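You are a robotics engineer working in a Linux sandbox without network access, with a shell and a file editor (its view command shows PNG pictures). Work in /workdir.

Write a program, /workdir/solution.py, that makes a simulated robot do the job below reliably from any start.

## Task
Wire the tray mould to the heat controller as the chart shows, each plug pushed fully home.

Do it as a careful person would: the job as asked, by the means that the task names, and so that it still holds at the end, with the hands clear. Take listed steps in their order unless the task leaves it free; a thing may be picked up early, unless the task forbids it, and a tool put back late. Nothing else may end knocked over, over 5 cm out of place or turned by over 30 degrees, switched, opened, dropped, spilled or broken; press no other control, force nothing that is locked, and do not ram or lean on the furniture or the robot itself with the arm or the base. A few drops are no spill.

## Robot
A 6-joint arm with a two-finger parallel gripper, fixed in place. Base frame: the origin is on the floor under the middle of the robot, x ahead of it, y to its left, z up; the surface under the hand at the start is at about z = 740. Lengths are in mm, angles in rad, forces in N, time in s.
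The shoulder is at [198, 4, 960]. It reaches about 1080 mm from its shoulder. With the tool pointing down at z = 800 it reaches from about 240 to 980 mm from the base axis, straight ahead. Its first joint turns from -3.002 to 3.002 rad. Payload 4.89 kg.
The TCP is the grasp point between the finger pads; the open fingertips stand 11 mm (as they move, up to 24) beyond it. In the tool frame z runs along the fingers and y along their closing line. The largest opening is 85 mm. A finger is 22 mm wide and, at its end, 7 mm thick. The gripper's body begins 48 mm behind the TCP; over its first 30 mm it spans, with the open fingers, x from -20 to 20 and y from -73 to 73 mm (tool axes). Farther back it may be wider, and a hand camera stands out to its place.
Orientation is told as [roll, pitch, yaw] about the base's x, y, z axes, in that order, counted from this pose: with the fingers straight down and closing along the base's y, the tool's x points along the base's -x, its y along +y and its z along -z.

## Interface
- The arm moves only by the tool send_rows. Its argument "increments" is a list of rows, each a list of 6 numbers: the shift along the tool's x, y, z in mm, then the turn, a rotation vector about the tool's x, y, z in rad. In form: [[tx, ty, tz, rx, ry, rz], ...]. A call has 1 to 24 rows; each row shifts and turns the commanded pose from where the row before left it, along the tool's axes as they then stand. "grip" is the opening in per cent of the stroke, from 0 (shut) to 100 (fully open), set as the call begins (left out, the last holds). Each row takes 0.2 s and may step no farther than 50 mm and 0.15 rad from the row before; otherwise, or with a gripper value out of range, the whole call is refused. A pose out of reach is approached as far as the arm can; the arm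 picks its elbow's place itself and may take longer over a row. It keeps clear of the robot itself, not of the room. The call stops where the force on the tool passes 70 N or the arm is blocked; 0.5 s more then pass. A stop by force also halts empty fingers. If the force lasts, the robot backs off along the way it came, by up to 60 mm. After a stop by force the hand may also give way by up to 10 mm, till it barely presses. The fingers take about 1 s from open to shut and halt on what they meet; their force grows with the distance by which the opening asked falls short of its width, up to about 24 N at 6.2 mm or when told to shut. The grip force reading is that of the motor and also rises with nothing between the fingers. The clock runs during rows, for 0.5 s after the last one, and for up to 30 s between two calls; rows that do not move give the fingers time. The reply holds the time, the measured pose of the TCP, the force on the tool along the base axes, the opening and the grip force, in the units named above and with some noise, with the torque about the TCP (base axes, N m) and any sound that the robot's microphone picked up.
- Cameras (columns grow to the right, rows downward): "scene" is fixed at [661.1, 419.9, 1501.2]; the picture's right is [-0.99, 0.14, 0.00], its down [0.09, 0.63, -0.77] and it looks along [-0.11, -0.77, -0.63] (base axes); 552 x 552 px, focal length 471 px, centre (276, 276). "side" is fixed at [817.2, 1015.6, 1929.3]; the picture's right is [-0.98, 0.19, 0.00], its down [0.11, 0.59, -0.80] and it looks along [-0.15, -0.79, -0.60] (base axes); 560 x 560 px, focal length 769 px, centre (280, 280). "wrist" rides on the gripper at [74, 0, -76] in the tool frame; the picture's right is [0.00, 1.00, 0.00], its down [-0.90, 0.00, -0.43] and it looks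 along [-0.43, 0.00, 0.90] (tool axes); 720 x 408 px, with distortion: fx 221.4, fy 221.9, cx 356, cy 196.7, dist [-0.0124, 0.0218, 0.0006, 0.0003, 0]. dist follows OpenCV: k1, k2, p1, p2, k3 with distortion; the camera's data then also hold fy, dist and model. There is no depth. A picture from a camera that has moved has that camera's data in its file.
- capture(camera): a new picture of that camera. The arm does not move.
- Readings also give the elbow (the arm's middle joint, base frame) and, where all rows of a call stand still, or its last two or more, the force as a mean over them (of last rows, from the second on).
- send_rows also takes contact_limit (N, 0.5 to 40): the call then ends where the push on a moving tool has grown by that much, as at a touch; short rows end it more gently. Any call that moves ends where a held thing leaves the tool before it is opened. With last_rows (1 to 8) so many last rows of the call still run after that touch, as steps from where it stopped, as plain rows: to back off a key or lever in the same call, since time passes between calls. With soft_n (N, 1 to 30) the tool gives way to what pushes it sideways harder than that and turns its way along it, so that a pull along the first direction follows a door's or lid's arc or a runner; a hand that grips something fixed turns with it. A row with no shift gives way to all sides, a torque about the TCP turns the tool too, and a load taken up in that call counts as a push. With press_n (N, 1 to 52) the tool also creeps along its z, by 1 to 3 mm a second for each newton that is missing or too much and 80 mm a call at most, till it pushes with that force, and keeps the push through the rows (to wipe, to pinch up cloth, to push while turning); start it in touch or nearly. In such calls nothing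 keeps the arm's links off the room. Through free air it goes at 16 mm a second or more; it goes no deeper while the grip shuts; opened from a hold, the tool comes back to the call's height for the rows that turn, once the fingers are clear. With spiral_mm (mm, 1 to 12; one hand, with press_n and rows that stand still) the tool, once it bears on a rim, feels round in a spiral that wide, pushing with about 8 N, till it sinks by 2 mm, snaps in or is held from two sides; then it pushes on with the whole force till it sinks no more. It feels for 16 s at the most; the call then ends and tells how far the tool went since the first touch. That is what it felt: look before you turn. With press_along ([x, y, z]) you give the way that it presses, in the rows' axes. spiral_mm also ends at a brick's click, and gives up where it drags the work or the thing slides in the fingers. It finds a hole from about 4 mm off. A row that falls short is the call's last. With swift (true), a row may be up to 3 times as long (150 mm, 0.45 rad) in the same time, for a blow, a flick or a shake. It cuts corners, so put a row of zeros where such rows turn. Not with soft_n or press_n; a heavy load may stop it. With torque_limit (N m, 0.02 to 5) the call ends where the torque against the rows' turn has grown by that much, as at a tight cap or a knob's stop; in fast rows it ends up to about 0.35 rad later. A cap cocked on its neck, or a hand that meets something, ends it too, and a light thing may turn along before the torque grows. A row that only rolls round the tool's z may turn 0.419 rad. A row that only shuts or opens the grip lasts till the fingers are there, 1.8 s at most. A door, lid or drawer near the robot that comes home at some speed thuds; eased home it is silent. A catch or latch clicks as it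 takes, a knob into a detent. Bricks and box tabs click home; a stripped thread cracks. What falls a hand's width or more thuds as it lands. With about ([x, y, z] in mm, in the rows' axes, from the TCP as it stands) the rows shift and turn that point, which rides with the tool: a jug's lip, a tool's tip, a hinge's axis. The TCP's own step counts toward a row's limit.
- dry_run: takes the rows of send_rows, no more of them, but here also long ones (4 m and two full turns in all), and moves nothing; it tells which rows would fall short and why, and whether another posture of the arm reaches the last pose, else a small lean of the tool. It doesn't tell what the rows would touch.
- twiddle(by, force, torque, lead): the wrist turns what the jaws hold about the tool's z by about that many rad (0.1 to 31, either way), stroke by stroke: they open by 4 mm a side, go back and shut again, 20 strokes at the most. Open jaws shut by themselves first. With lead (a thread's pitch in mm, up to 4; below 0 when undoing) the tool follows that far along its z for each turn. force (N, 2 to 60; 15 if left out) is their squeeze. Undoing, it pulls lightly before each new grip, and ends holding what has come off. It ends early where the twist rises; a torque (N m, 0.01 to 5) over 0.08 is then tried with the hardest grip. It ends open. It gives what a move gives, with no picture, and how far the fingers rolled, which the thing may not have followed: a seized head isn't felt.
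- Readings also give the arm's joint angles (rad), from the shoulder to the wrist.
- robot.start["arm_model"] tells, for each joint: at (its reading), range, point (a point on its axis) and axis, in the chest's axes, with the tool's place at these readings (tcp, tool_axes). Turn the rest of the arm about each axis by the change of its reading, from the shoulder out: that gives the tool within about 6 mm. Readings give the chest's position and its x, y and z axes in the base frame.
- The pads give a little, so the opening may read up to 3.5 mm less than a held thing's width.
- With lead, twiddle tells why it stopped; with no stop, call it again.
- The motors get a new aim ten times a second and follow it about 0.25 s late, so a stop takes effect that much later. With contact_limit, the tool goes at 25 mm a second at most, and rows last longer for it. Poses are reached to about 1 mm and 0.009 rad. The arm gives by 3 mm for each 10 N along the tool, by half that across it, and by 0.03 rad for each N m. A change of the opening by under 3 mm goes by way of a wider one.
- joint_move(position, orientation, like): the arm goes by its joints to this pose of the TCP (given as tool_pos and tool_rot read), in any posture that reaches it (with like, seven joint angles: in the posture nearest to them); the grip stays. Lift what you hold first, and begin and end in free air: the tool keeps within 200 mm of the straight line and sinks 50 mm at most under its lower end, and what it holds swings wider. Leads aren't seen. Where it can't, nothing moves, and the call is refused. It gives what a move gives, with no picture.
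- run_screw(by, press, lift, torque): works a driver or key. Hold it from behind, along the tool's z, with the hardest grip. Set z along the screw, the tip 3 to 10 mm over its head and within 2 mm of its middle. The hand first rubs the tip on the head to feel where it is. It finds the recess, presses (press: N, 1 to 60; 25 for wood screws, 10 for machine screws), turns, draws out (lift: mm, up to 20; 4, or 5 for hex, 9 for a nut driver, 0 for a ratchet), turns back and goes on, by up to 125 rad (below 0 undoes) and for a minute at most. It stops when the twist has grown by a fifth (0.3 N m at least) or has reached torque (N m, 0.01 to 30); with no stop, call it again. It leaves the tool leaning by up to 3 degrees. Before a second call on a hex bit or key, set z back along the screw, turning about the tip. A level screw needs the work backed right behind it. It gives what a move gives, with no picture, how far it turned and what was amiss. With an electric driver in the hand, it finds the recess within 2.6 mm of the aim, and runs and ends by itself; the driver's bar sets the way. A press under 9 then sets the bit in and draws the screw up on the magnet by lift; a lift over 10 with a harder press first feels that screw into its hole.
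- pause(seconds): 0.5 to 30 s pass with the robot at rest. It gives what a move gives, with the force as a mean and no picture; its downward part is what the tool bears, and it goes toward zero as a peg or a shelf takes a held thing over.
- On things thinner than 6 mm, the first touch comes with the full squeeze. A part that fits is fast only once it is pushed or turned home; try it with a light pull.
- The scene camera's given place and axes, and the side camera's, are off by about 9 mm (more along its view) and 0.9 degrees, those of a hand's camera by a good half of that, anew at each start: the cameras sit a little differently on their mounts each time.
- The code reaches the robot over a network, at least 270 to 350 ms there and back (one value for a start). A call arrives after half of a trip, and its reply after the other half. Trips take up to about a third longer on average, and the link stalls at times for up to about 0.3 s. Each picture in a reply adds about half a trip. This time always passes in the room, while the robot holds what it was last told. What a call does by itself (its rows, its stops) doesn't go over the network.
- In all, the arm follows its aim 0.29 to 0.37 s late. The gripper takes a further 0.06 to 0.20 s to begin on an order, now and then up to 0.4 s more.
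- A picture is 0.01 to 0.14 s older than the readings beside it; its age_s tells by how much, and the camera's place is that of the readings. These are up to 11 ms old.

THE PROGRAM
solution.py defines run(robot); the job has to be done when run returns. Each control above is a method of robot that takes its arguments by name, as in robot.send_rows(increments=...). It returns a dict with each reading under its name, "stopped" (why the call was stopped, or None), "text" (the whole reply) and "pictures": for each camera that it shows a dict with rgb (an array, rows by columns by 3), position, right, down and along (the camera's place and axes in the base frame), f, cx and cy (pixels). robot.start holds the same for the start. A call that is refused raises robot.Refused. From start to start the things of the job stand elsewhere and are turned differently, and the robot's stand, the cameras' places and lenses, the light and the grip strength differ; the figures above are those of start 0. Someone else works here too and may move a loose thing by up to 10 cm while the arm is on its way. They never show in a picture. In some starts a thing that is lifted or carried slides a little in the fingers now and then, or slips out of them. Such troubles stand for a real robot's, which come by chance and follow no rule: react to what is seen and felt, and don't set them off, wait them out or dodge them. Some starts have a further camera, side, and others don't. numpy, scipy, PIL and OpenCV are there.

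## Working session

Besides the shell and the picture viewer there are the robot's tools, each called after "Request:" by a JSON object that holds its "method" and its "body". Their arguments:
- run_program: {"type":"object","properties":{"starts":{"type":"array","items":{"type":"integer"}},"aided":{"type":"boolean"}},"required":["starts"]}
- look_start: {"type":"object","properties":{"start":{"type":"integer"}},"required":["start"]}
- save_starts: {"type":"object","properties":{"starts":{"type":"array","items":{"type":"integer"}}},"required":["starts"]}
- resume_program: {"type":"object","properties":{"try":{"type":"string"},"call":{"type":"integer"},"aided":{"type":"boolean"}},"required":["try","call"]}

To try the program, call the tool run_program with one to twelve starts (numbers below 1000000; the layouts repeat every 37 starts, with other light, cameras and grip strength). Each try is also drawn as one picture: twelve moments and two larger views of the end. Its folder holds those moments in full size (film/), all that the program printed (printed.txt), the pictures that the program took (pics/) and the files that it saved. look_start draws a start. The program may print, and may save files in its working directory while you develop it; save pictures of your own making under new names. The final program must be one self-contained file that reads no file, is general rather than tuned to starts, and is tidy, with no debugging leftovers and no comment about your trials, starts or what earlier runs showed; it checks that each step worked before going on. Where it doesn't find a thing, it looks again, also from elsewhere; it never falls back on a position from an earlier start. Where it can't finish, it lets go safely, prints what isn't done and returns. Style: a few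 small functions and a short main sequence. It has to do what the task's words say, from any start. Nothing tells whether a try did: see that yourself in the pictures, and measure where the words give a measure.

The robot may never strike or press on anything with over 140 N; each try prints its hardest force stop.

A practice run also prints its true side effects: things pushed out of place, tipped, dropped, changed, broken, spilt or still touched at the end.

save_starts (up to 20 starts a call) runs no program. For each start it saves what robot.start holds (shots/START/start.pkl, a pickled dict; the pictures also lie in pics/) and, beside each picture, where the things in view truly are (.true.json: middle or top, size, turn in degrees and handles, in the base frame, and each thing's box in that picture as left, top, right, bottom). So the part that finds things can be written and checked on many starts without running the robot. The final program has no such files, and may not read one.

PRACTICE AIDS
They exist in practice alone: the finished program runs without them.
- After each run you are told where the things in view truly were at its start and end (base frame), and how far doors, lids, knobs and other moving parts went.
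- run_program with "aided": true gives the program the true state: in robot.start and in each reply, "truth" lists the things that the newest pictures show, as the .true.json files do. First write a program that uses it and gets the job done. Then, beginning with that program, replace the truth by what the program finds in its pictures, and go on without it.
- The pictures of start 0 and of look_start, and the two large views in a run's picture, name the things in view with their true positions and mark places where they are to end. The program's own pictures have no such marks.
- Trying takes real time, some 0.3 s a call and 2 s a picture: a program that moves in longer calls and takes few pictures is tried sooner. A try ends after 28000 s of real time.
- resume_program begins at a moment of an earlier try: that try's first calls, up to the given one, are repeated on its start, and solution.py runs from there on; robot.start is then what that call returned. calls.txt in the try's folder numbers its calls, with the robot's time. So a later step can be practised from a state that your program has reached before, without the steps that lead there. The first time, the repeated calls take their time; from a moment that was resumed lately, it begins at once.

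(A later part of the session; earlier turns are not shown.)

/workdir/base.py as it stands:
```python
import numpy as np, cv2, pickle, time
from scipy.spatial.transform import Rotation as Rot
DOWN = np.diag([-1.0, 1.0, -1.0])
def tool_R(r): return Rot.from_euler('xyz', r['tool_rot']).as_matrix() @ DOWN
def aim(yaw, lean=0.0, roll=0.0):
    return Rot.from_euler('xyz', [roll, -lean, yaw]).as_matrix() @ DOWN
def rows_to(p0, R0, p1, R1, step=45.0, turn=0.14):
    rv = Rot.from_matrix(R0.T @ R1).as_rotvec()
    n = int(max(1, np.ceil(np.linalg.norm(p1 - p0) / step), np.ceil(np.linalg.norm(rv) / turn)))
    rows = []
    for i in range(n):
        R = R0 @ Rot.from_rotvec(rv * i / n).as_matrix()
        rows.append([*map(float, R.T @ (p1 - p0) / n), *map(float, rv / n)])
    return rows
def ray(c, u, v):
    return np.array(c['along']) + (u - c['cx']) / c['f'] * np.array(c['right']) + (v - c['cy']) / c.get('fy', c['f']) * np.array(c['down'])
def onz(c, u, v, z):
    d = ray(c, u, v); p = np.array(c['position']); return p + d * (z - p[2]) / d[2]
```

```bash
cd /workdir; ls runs runs/003_start0 runs/003_start0/pics; cut -c1-300 runs/003_start0/printed.txt | grep -v -e chest -e elbow | head -70; head -8 runs/003_start0/calls.txt | cut -c1-200
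```

```text
runs:
003_start0

runs/003_start0:
calls.txt
film
film.png
log.pkl
pics
printed.txt
solution.py

runs/003_start0/pics:
000_scene.json
000_scene.png
000_side.json
000_side.png
000_wrist.json
000_wrist.png
002_wrist.json
002_wrist.png
004_wrist.json
004_wrist.png
007_wrist.json
007_wrist.png
009_wrist.json
009_wrist.png
011_wrist.json
011_wrist.png
012_scene.json
012_scene.png
015_wrist.json
015_wrist.png
018_wrist.json
018_wrist.png
019_scene.json
019_scene.png
022_wrist.json
022_wrist.png
025_wrist.json
025_wrist.png
026_scene.json
026_scene.png
028_wrist.json
028_wrist.png
031_wrist.json
031_wrist.png
033_wrist.json
033_wrist.png
real 0.7086894512176514 8 pics [] time_s: 2.6
tool_pos: [508.6, -384.4, 999.6]
tool_rot: [0.0, 0.002, -0.784]
force: [0.7, 0.7, -0.7]
wrist_torque: [0.01, 0.0, -0.04]
gripper_width: 85.0
grasp_force: 0.1
joint angles: [-0.937, 0.251, 0.0, 1.656, 1.908, 1.573, -0.152]
joints allow a turn about the tool's z of: [3.142, -2.793]
capture 0.7861335277557373 {'stopped': None, 'text': 'taken', 'taken': '', 'truth': [{'name': 'heater lead', 'centre': [422.0, -223.0, 744.0], 'corners': [[592.0, -42.0, 749.0], [251.0, -402.0, 749.0], [251.0, -402.0, 749.0], [592.0, -42.0, 749.0]], 'top_z': 749.0}, {'name': 'heater plug', 'centre':
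real 0.5194962024688721 3 pics [] time_s: 4.6
tool_pos: [456.7, -335.0, 1001.0]
tool_rot: [0.001, 0.398, -0.782]
force: [0.4, -0.2, -0.8]
wrist_torque: [-0.03, -0.01, 0.0]
gripper_width: 85.0
grasp_force: 0.1
joint angles: [-0.935, 0.305, 0.0, 1.531, 1.442, 1.628, -0.14]
joints allow a turn about the tool's z of: [3.142, -2.793]
capture 0.8163831233978271 {'stopped': None, 'text': 'taken', 'taken': '', 'truth': [{'name': 'heater lead', 'centre': [422.0, -223.0, 744.0], 'corners': [[592.0, -42.0, 749.0], [251.0, -402.0, 749.0], [251.0, -402.0, 749.0], [592.0, -42.0, 749.0]], 'top_z': 749.0}, {'name': 'heater plug', 'centre':
real 0.8768696784973145 10 pics [] time_s: 8.2
tool_pos: [512.4, -385.2, 940.3]
tool_rot: [0.004, -0.896, -0.793]
force: [-0.4, -0.5, 0.7]
wrist_torque: [0.02, 0.04, -0.03]
gripper_width: 85.0
grasp_force: 0.1
joint angles: [-1.004, 0.333, 0.0, 2.328, 3.547, 1.403, -0.133]
joints allow a turn about the tool's z of: [3.142, -2.793]
capture 0.9457576274871826 {'stopped': None, 'text': 'taken', 'taken': '', 'truth': [{'name': 'heater lead', 'centre': [422.0, -223.0, 744.0], 'corners': [[592.0, -42.0, 749.0], [251.0, -402.0, 749.0], [251.0, -402.0, 749.0], [592.0, -42.0, 749.0]], 'top_z': 749.0}, {'name': 'heater plug', 'centre':
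real 0.5983610153198242 4 pics [] time_s: 10.6
tool_pos: [609.9, -313.4, 857.7]
tool_rot: [-0.005, -0.606, -0.784]
force: [0.8, 0.5, 0.2]
wrist_torque: [0.02, 0.01, 0.01]
gripper_width: 85.0
grasp_force: 0.1
joint angles: [-0.714, 0.487, 0.0, 2.112, 3.203, 1.614, 0.056]
joints allow a turn about the tool's z of: [2.967, -2.967]
capture 0.7327771186828613 {'stopped': None, 'text': 'taken', 'taken': '', 'truth': [{'name': 'heater lead', 'centre': [422.0, -223.0, 744.0], 'corners': [[592.0, -42.0, 749.0], [251.0, -402.0, 749.0], [251.0, -402.0, 749.0], [592.0, -42.0, 749.0]], 'top_z': 749.0}, {'name': 'heater plug', 'centre':
real 0.3726809024810791 1 pics [] time_s: 12.2
tool_pos: [627.7, -333.4, 825.1]
tool_rot: [0.004, -0.693, -0.786]
force: [0.4, -0.1, 0.9]
wrist_torque: [-0.01, 0.03, 0.02]
gripper_width: 85.0
grasp_force: 0.0
joint angles: [-0.723, 0.63, 0.0, 2.079, 3.4, 1.607, 0.049]
joints allow a turn about the tool's z of: [2.967, -2.967]
capture 0.7143514156341553 {'stopped': None, 'text': 'taken', 'taken': '', 'truth': [{'name': 'heater lead', 'centre': [422.0, -223.0, 744.0], 'corners': [[592.0, -42.0, 749.0], [251.0, -402.0, 749.0], [251.0, -402.0, 749.0], [592.0, -42.0, 749.0]], 'top_z': 749.0}, {'name': 'heater plug', 'centre':
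capture 0.5590255260467529 {'stopped': None, 'text': 'taken', 'taken': '', 'truth': [{'name': 'heater lead', 'centre': [422.0, -223.0, 744.0], 'corners': [[592.0, -42.0, 749.0], [251.0, -402.0, 749.0], [251.0, -402.0, 749.0], [592.0, -42.0, 749.0]], 'top_z': 749.0}, {'name': 'heater plug', 'centre':
real 0.36599206924438477 1 pics [] time_s: 14.4
tool_pos: [609.0, -313.4, 858.6]
tool_rot: [-0.003, -0.609, -0.782]
force: [0.9, -0.3, 0.1]
wrist_torque: [0.01, -0.01, 0.02]
gripper_width: 85.0
grasp_force: 0.1
joint angles: [-0.716, 0.485, 0.0, 2.117, 3.211, 1.611, 0.054]
joints allow a turn about the tool's z of: [2.967, -2.967]
real 0.6132779121398926 6 pics [] time_s: 16.5
tool_pos: [438.3, -482.2, 861.1]
tool_rot: [0.002, -0.597, -0.791]
force: [-0.2, -0.5, -0.1]
wrist_torque: [0.01, -0.03, -0.01]
gripper_width: 85.0
grasp_force: 0.1
joint angles: [-1.223, 0.426, 0.0, 2.185, 3.163, 1.332, -0.365]
joints allow a turn about the tool's z of: [3.316, -2.618]
capture 0.7280888557434082 {'stopped': None, 'text': 'taken', 'taken': '', 'truth': [{'name': 'heater lead', 'centre': [422.0, -223.0, 744.0], 'corners': [[592.0, -42.0, 749.0], [251.0, -402.0, 749.0], [251.0, -402.0, 749.0], [592.0, -42.0, 749.0]], 'top_z': 749.0}, {'name': 'heater plug', 'centre':
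1 2.6 s send_rows
2 2.9 s capture
3 4.6 s send_rows
4 5.0 s capture
5 8.2 s send_rows
6 8.5 s capture
7 10.6 s send_rows
8 10.9 s capture
```

```bash
cd /workdir; cat > sheet.py <<'EOF'
import sys
from PIL import Image
def sheet(ims, cols, out, scale=1.0):
    ims=[Image.open(i) if isinstance(i,str) else Image.fromarray(i) for i in ims]
    ims=[i.resize((int(i.width*scale),int(i.height*scale)),Image.LANCZOS) for i in ims]
    w=max(i.width for i in ims);h=max(i.height for i in ims)
    W=Image.new('RGB',(w*cols,h*((len(ims)+cols-1)//cols)))
    for k,i in enumerate(ims): W.paste(i,(w*(k%cols),h*(k//cols)))
    W.save(out)
if __name__=='__main__':
    sheet(sys.argv[4:],int(sys.argv[2]),sys.argv[1],float(sys.argv[3]))
EOF
python3 -c "
import pickle
from sheet import *
L=pickle.load(open('runs/003_start0/log.pkl','rb'))
w=[r['pictures']['wrist']['rgb'] for m,r in L if 'wrist' in r['pictures']]
print(len(w))
sheet(w,3,'v/a.png')
sheet([w[4],w[6]],1,'v/b.png',2)
"
```

```text
12
```

View /workdir/v/a.png

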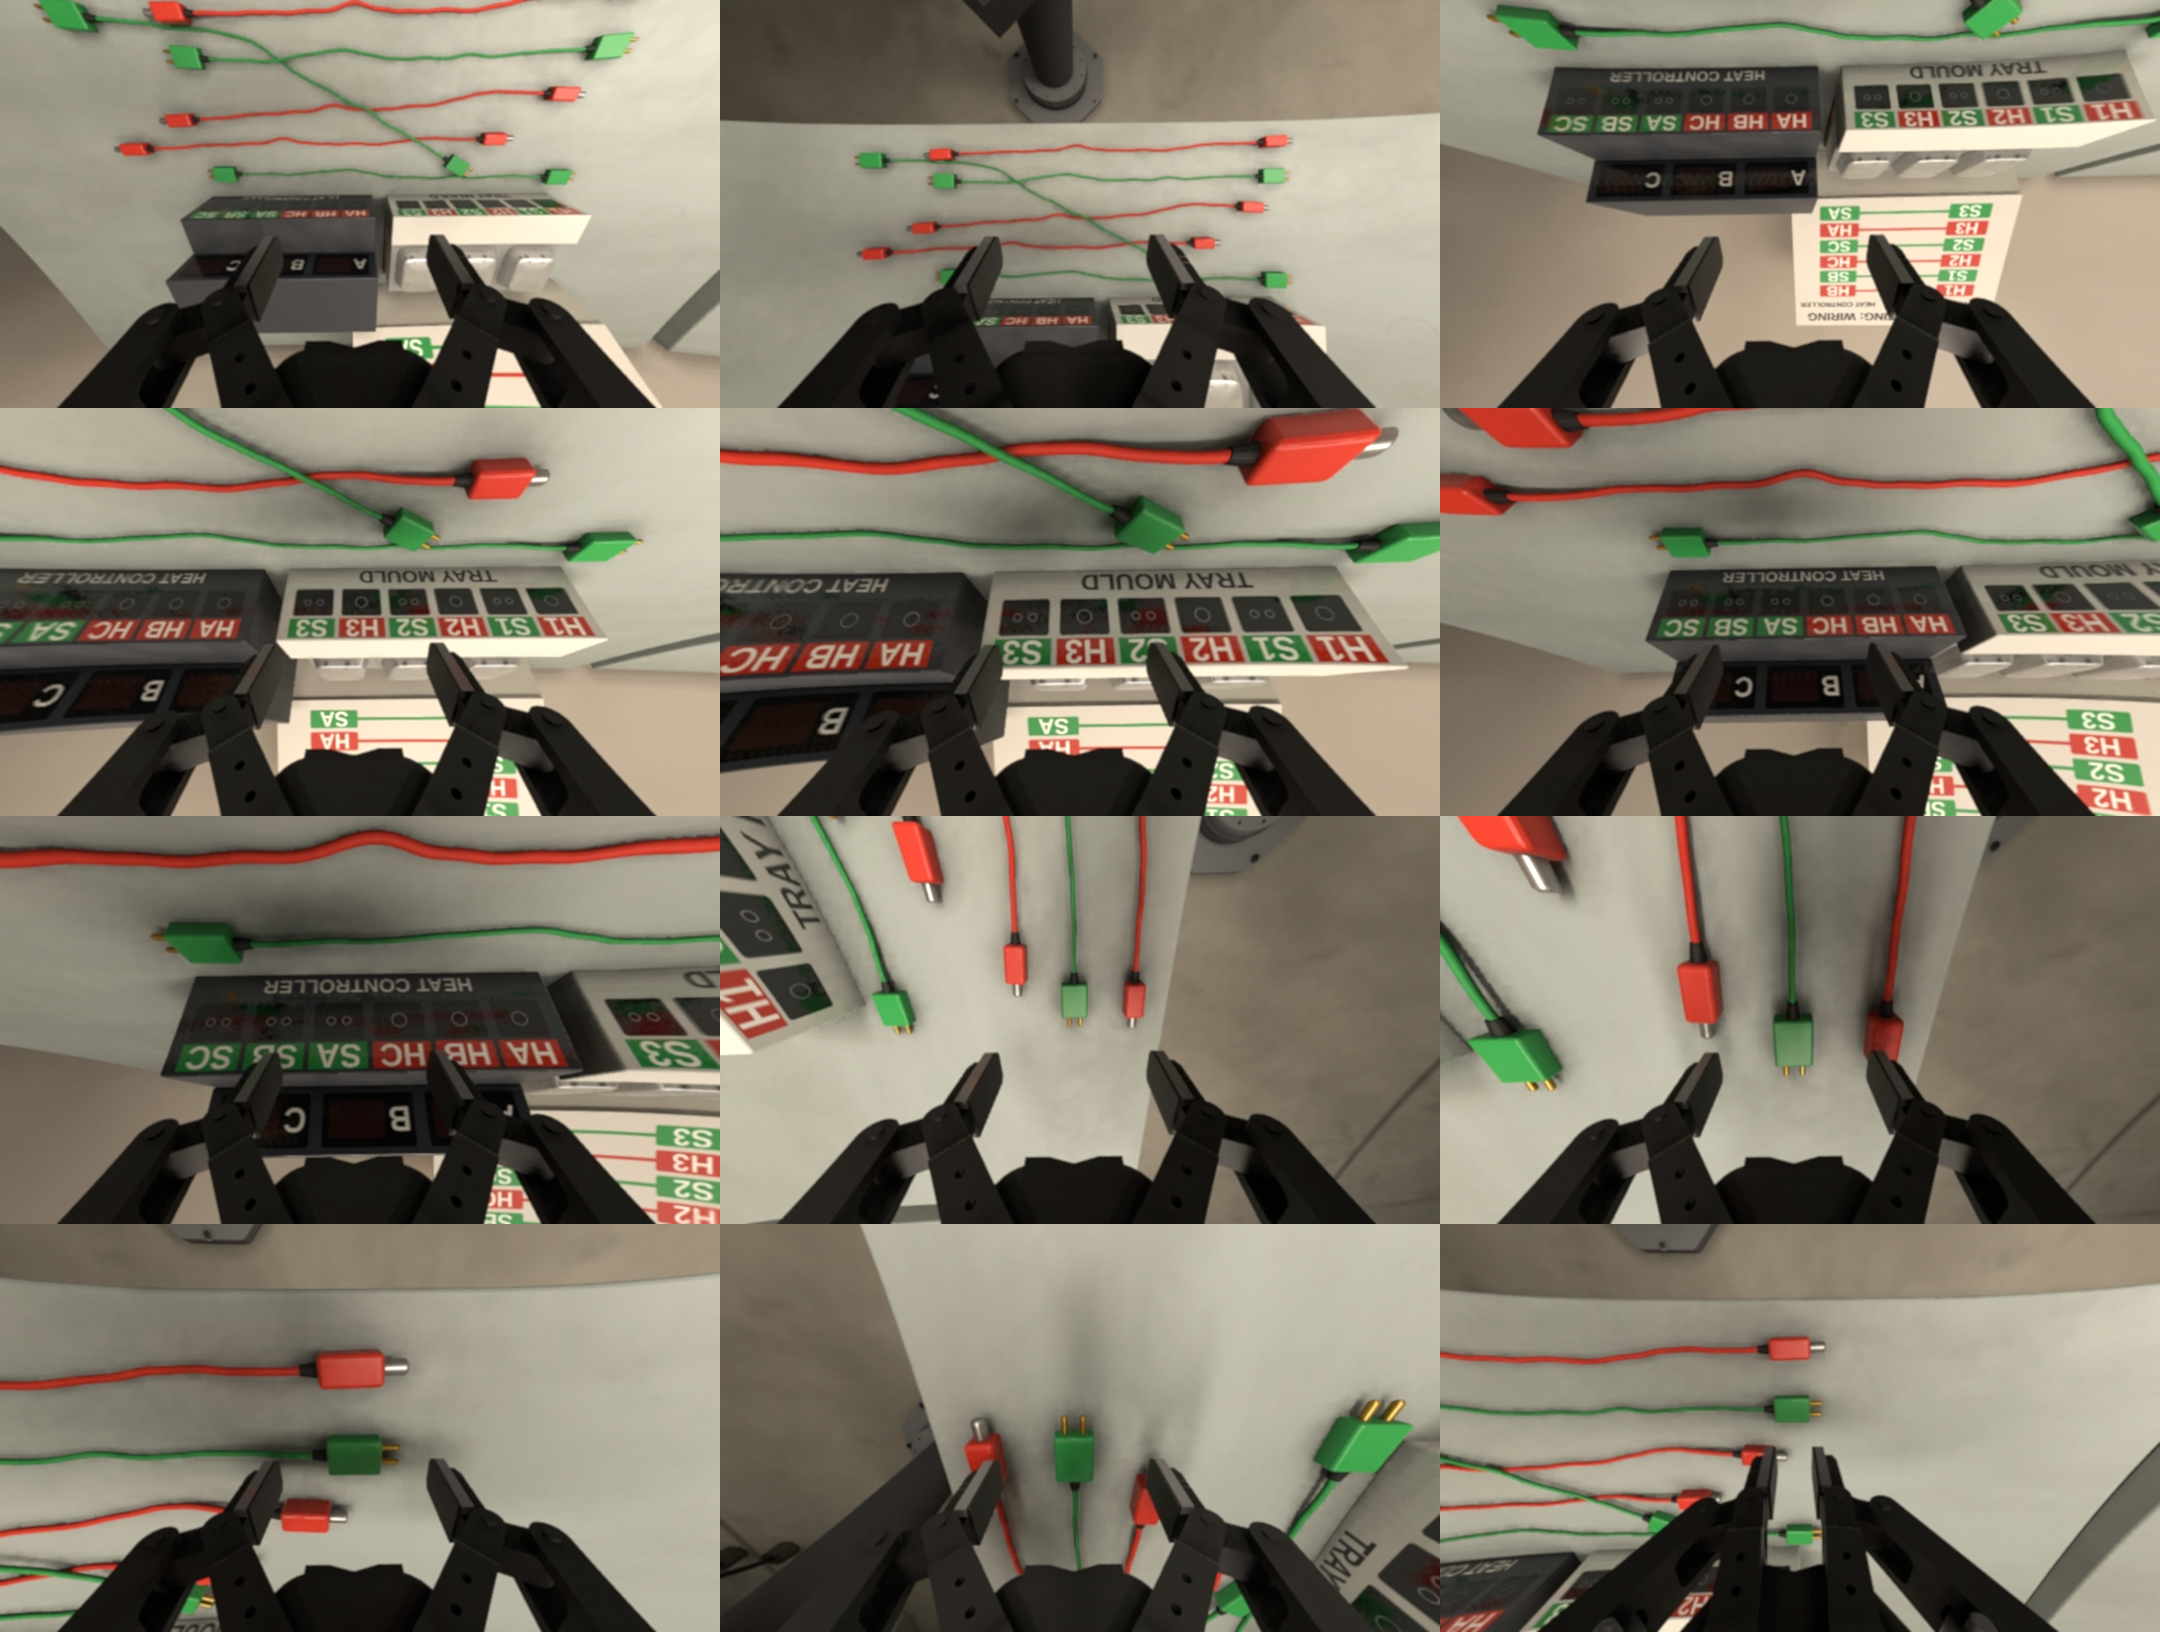

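View /workdir/v/b.png

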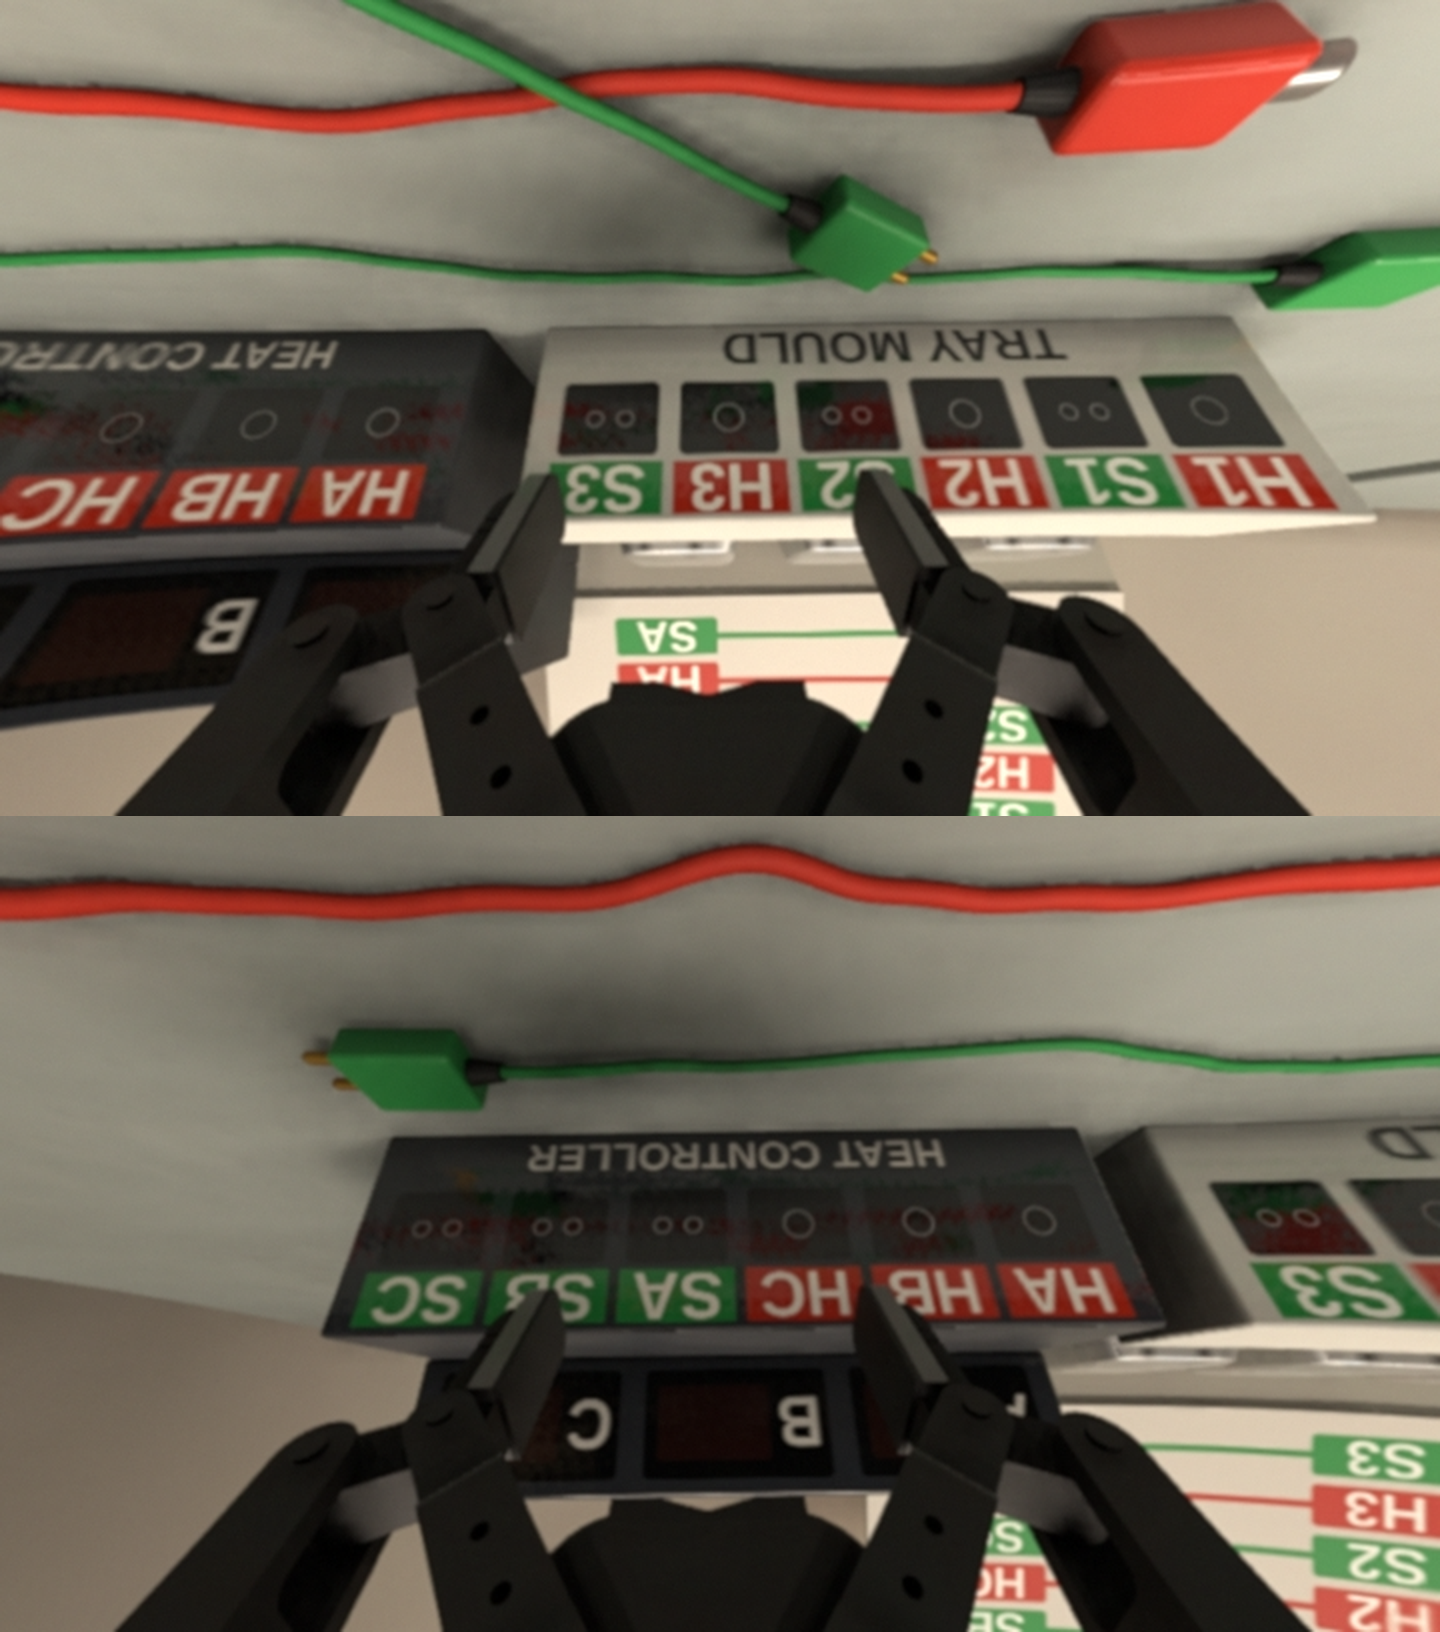

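```bash
cd /workdir; cat > t1.py <<'EOF'
from base import *
import json
np.set_printoptions(precision=4,suppress=True,linewidth=150)
L=pickle.load(open('runs/003_start0/log.pkl','rb'))
def mount(m,c):
    R=tool_R(m);C=np.array([c['right'],c['down'],c['along']]).T
    return R.T@(c['position']-np.array(m['tool_pos'])),Rot.from_matrix(R.T@C).as_rotvec()
for m,r in L[:6]:
    if 'wrist' in r['pictures']: print(*mount(m,r['pictures']['wrist']))
ims=[]
zs=set()
for s in range(37):
    d=pickle.load(open(f'shots/{s}/start.pkl','rb'));c=d['pictures']['wrist']
    if s<8: print(s,*mount(d,c),c['cx'],c['cy'],c['dist'],c['fy'])
    ims.append(c['rgb'])
    t=json.load(open(f'shots/{s}/pics/000_scene.true.json'))['things']
    zs|={(x['name'],tuple(x['foot_top_z']),x['tilt']) for x in t if 'plug' in x['name']}
print(sorted(zs))
from sheet import sheet
sheet(ims[:12],3,'v/a.png',0.8)
EOF
python3 t1.py
```

```text
[ 74.1171  -0.4623 -76.4519] [-0.3486 -0.3504  1.5422]
[ 73.4239  -0.1481 -77.392 ] [-0.3459 -0.3463  1.5447]
[ 74.4213  -0.0755 -75.5697] [-0.3479 -0.3491  1.541 ]
[ 73.7022  -0.3768 -76.1362] [-0.3487 -0.3464  1.539 ]
[ 74.5656  -0.0442 -75.5677] [-0.3495 -0.3506  1.542 ]
0 [ 74.3     -0.3528 -76.3994] [-0.3478 -0.3472  1.5434] 356.0 196.7 [-0.0124  0.0218  0.0006  0.0003  0.    ] 221.9
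1 [ 77.6  -0.5 -81.7] [-0.3495 -0.3497  1.5431] 356.0 196.7 [-0.0124  0.0218  0.0006  0.0003  0.    ] 221.9
2 [ 77.1   0.7 -82. ] [-0.349  -0.348   1.5425] 356.0 196.7 [-0.0124  0.0218  0.0006  0.0003  0.    ] 221.9
3 [ 77.4   0.4 -81.7] [-0.3486 -0.3492  1.5443] 356.0 196.7 [-0.0124  0.0218  0.0006  0.0003  0.    ] 221.9
4 [ 77.2  -0.9 -81.7] [-0.3499 -0.3499  1.5419] 356.0 196.7 [-0.0124  0.0218  0.0006  0.0003  0.    ] 221.9
5 [ 76.8  -0.8 -81.6] [-0.35  -0.35   1.543] 356.0 196.7 [-0.0124  0.0218  0.0006  0.0003  0.    ] 221.9
6 [ 76.5  -0.7 -81.7] [-0.3499 -0.3498  1.542 ] 356.0 196.7 [-0.0124  0.0218  0.0006  0.0003  0.    ] 221.9
7 [ 76.   -0.4 -81.8] [-0.3492 -0.3504  1.5417] 356.0 196.7 [-0.0124  0.0218  0.0006  0.0003  0.    ] 221.9
[('heater plug', (739.0, 763.0), 86), ('heater plug', (740.0, 758.0), 89), ('heater plug', (740.0, 758.0), 90), ('heater plug', (740.0, 758.0), 91), ('heater plug', (740.0, 759.0), 89), ('sensor plug', (739.0, 760.0), 84), ('sensor plug', (739.0, 760.0), 86), ('sensor plug', (739.0, 765.0), 84), ('sensor plug', (740.0, 753.0), 90), ('sensor plug', (740.0, 754.0), 88), ('sensor plug', (740.0, 754.0), 89), ('sensor plug', (740.0, 757.0), 89), ('sensor plug', (740.0, 757.0), 92), ('sensor plug', (740.0, 758.0), 92), ('sensor plug', (740.0, 759.0), 90), ('sensor plug', (740.0, 760.0), 92)]
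```

View /workdir/v/a.png

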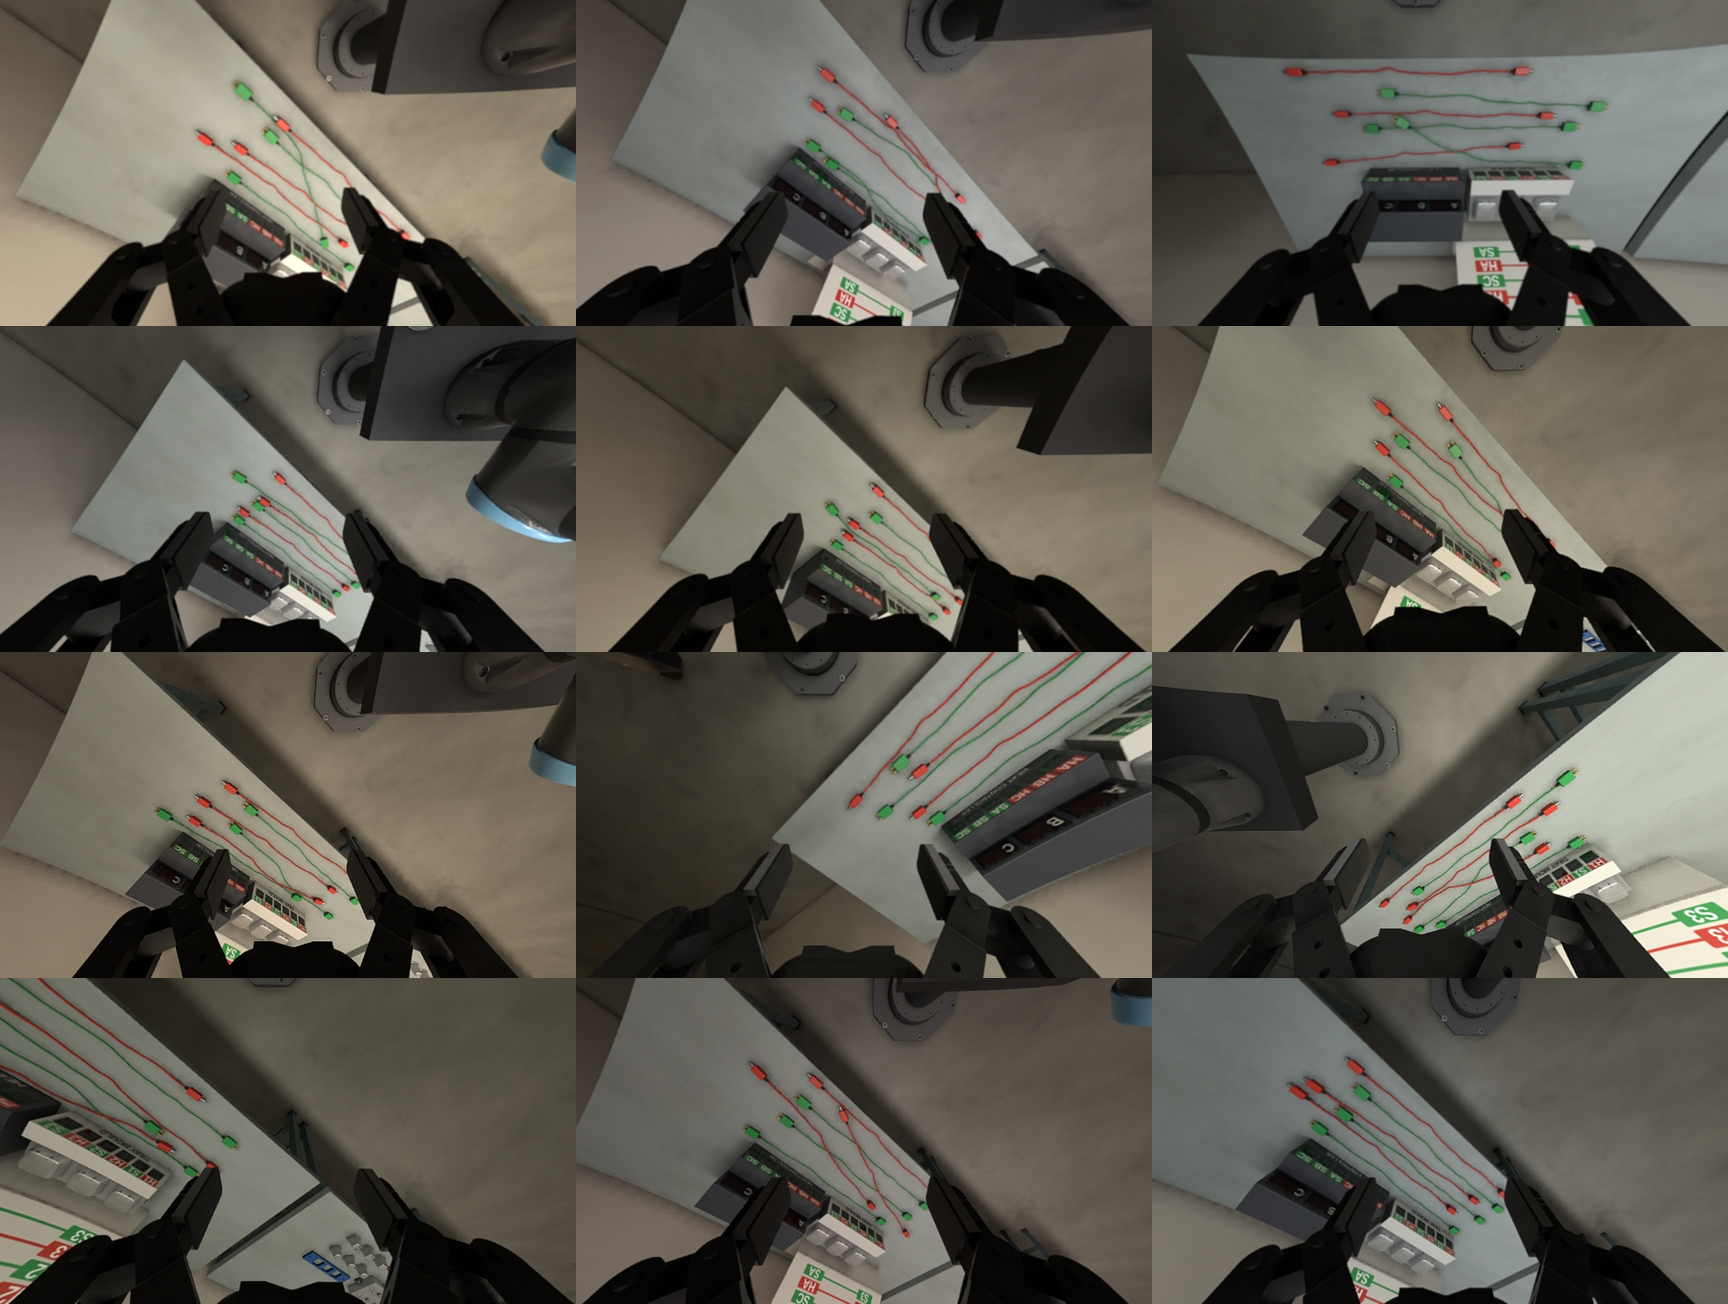

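```bash
cd /workdir; cat > t2.py <<'EOF'
from base import *
from sheet import sheet
np.set_printoptions(precision=2,suppress=True,linewidth=150)
L=pickle.load(open('runs/003_start0/log.pkl','rb'))
W=[r['pictures']['wrist'] for m,r in L if 'wrist' in r['pictures']]
def K(c): return np.array([[c['f'],0,c['cx']],[0,c['fy'],c['cy']],[0,0,1]])
def C(c): return np.array([c['right'],c['down'],c['along']]).T
def ray(c,u,v):
    n=cv2.undistortPointsIter(np.array([[[u,v]]],float),K(c),c['dist'],None,None,(3,50,1e-9))[0,0]
    return C(c)@np.r_[n,1]
def onz(c,u,v,z):
    d=ray(c,u,v);return c['position']+d*(z-c['position'][2])/d[2]
def proj(c,P):
    q=(P-c['position'])@C(c)
    return cv2.projectPoints(q.reshape(-1,3),np.zeros(3),np.zeros(3),K(c),c['dist'])[0].reshape(P.shape[:-1]+(2,))
out=[]
for vi,a,b,vs in [(4,(1232,317),(548,328),(4,3,2)),(6,(1080,1128-816),(392,1138-816),(6,5,2))]:
    A=onz(W[vi],a[0]/2,a[1]/2,740);B=onz(W[vi],b[0]/2,b[1]/2,740)
    e=(B-A)/np.linalg.norm(B-A);print(A,B,np.linalg.norm(B-A),np.degrees(np.arctan2(e[1],e[0]))+90)
    u,h=np.meshgrid(np.arange(-150,150,.2),np.arange(90,-10,-.2))
    P=(A+B)/2+u[...,None]*e+h[...,None]*np.array([0,0,1])
    for k in vs[:2]:
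        m=proj(W[k],P).astype(np.float32)
        out.append(cv2.remap(W[k]['rgb'],m,None,cv2.INTER_CUBIC))
sheet(out,1,'v/a.png',0.8)
EOF
python3 t2.py
```

```text
[ 788.77 -221.58  740.  ] [ 611.3  -407.45  740.  ] 256.9865925438833 -43.676579696345186
[ 580.37 -432.39  740.  ] [ 399.48 -622.76  740.  ] 262.6071916551107 -43.537877235432404
```

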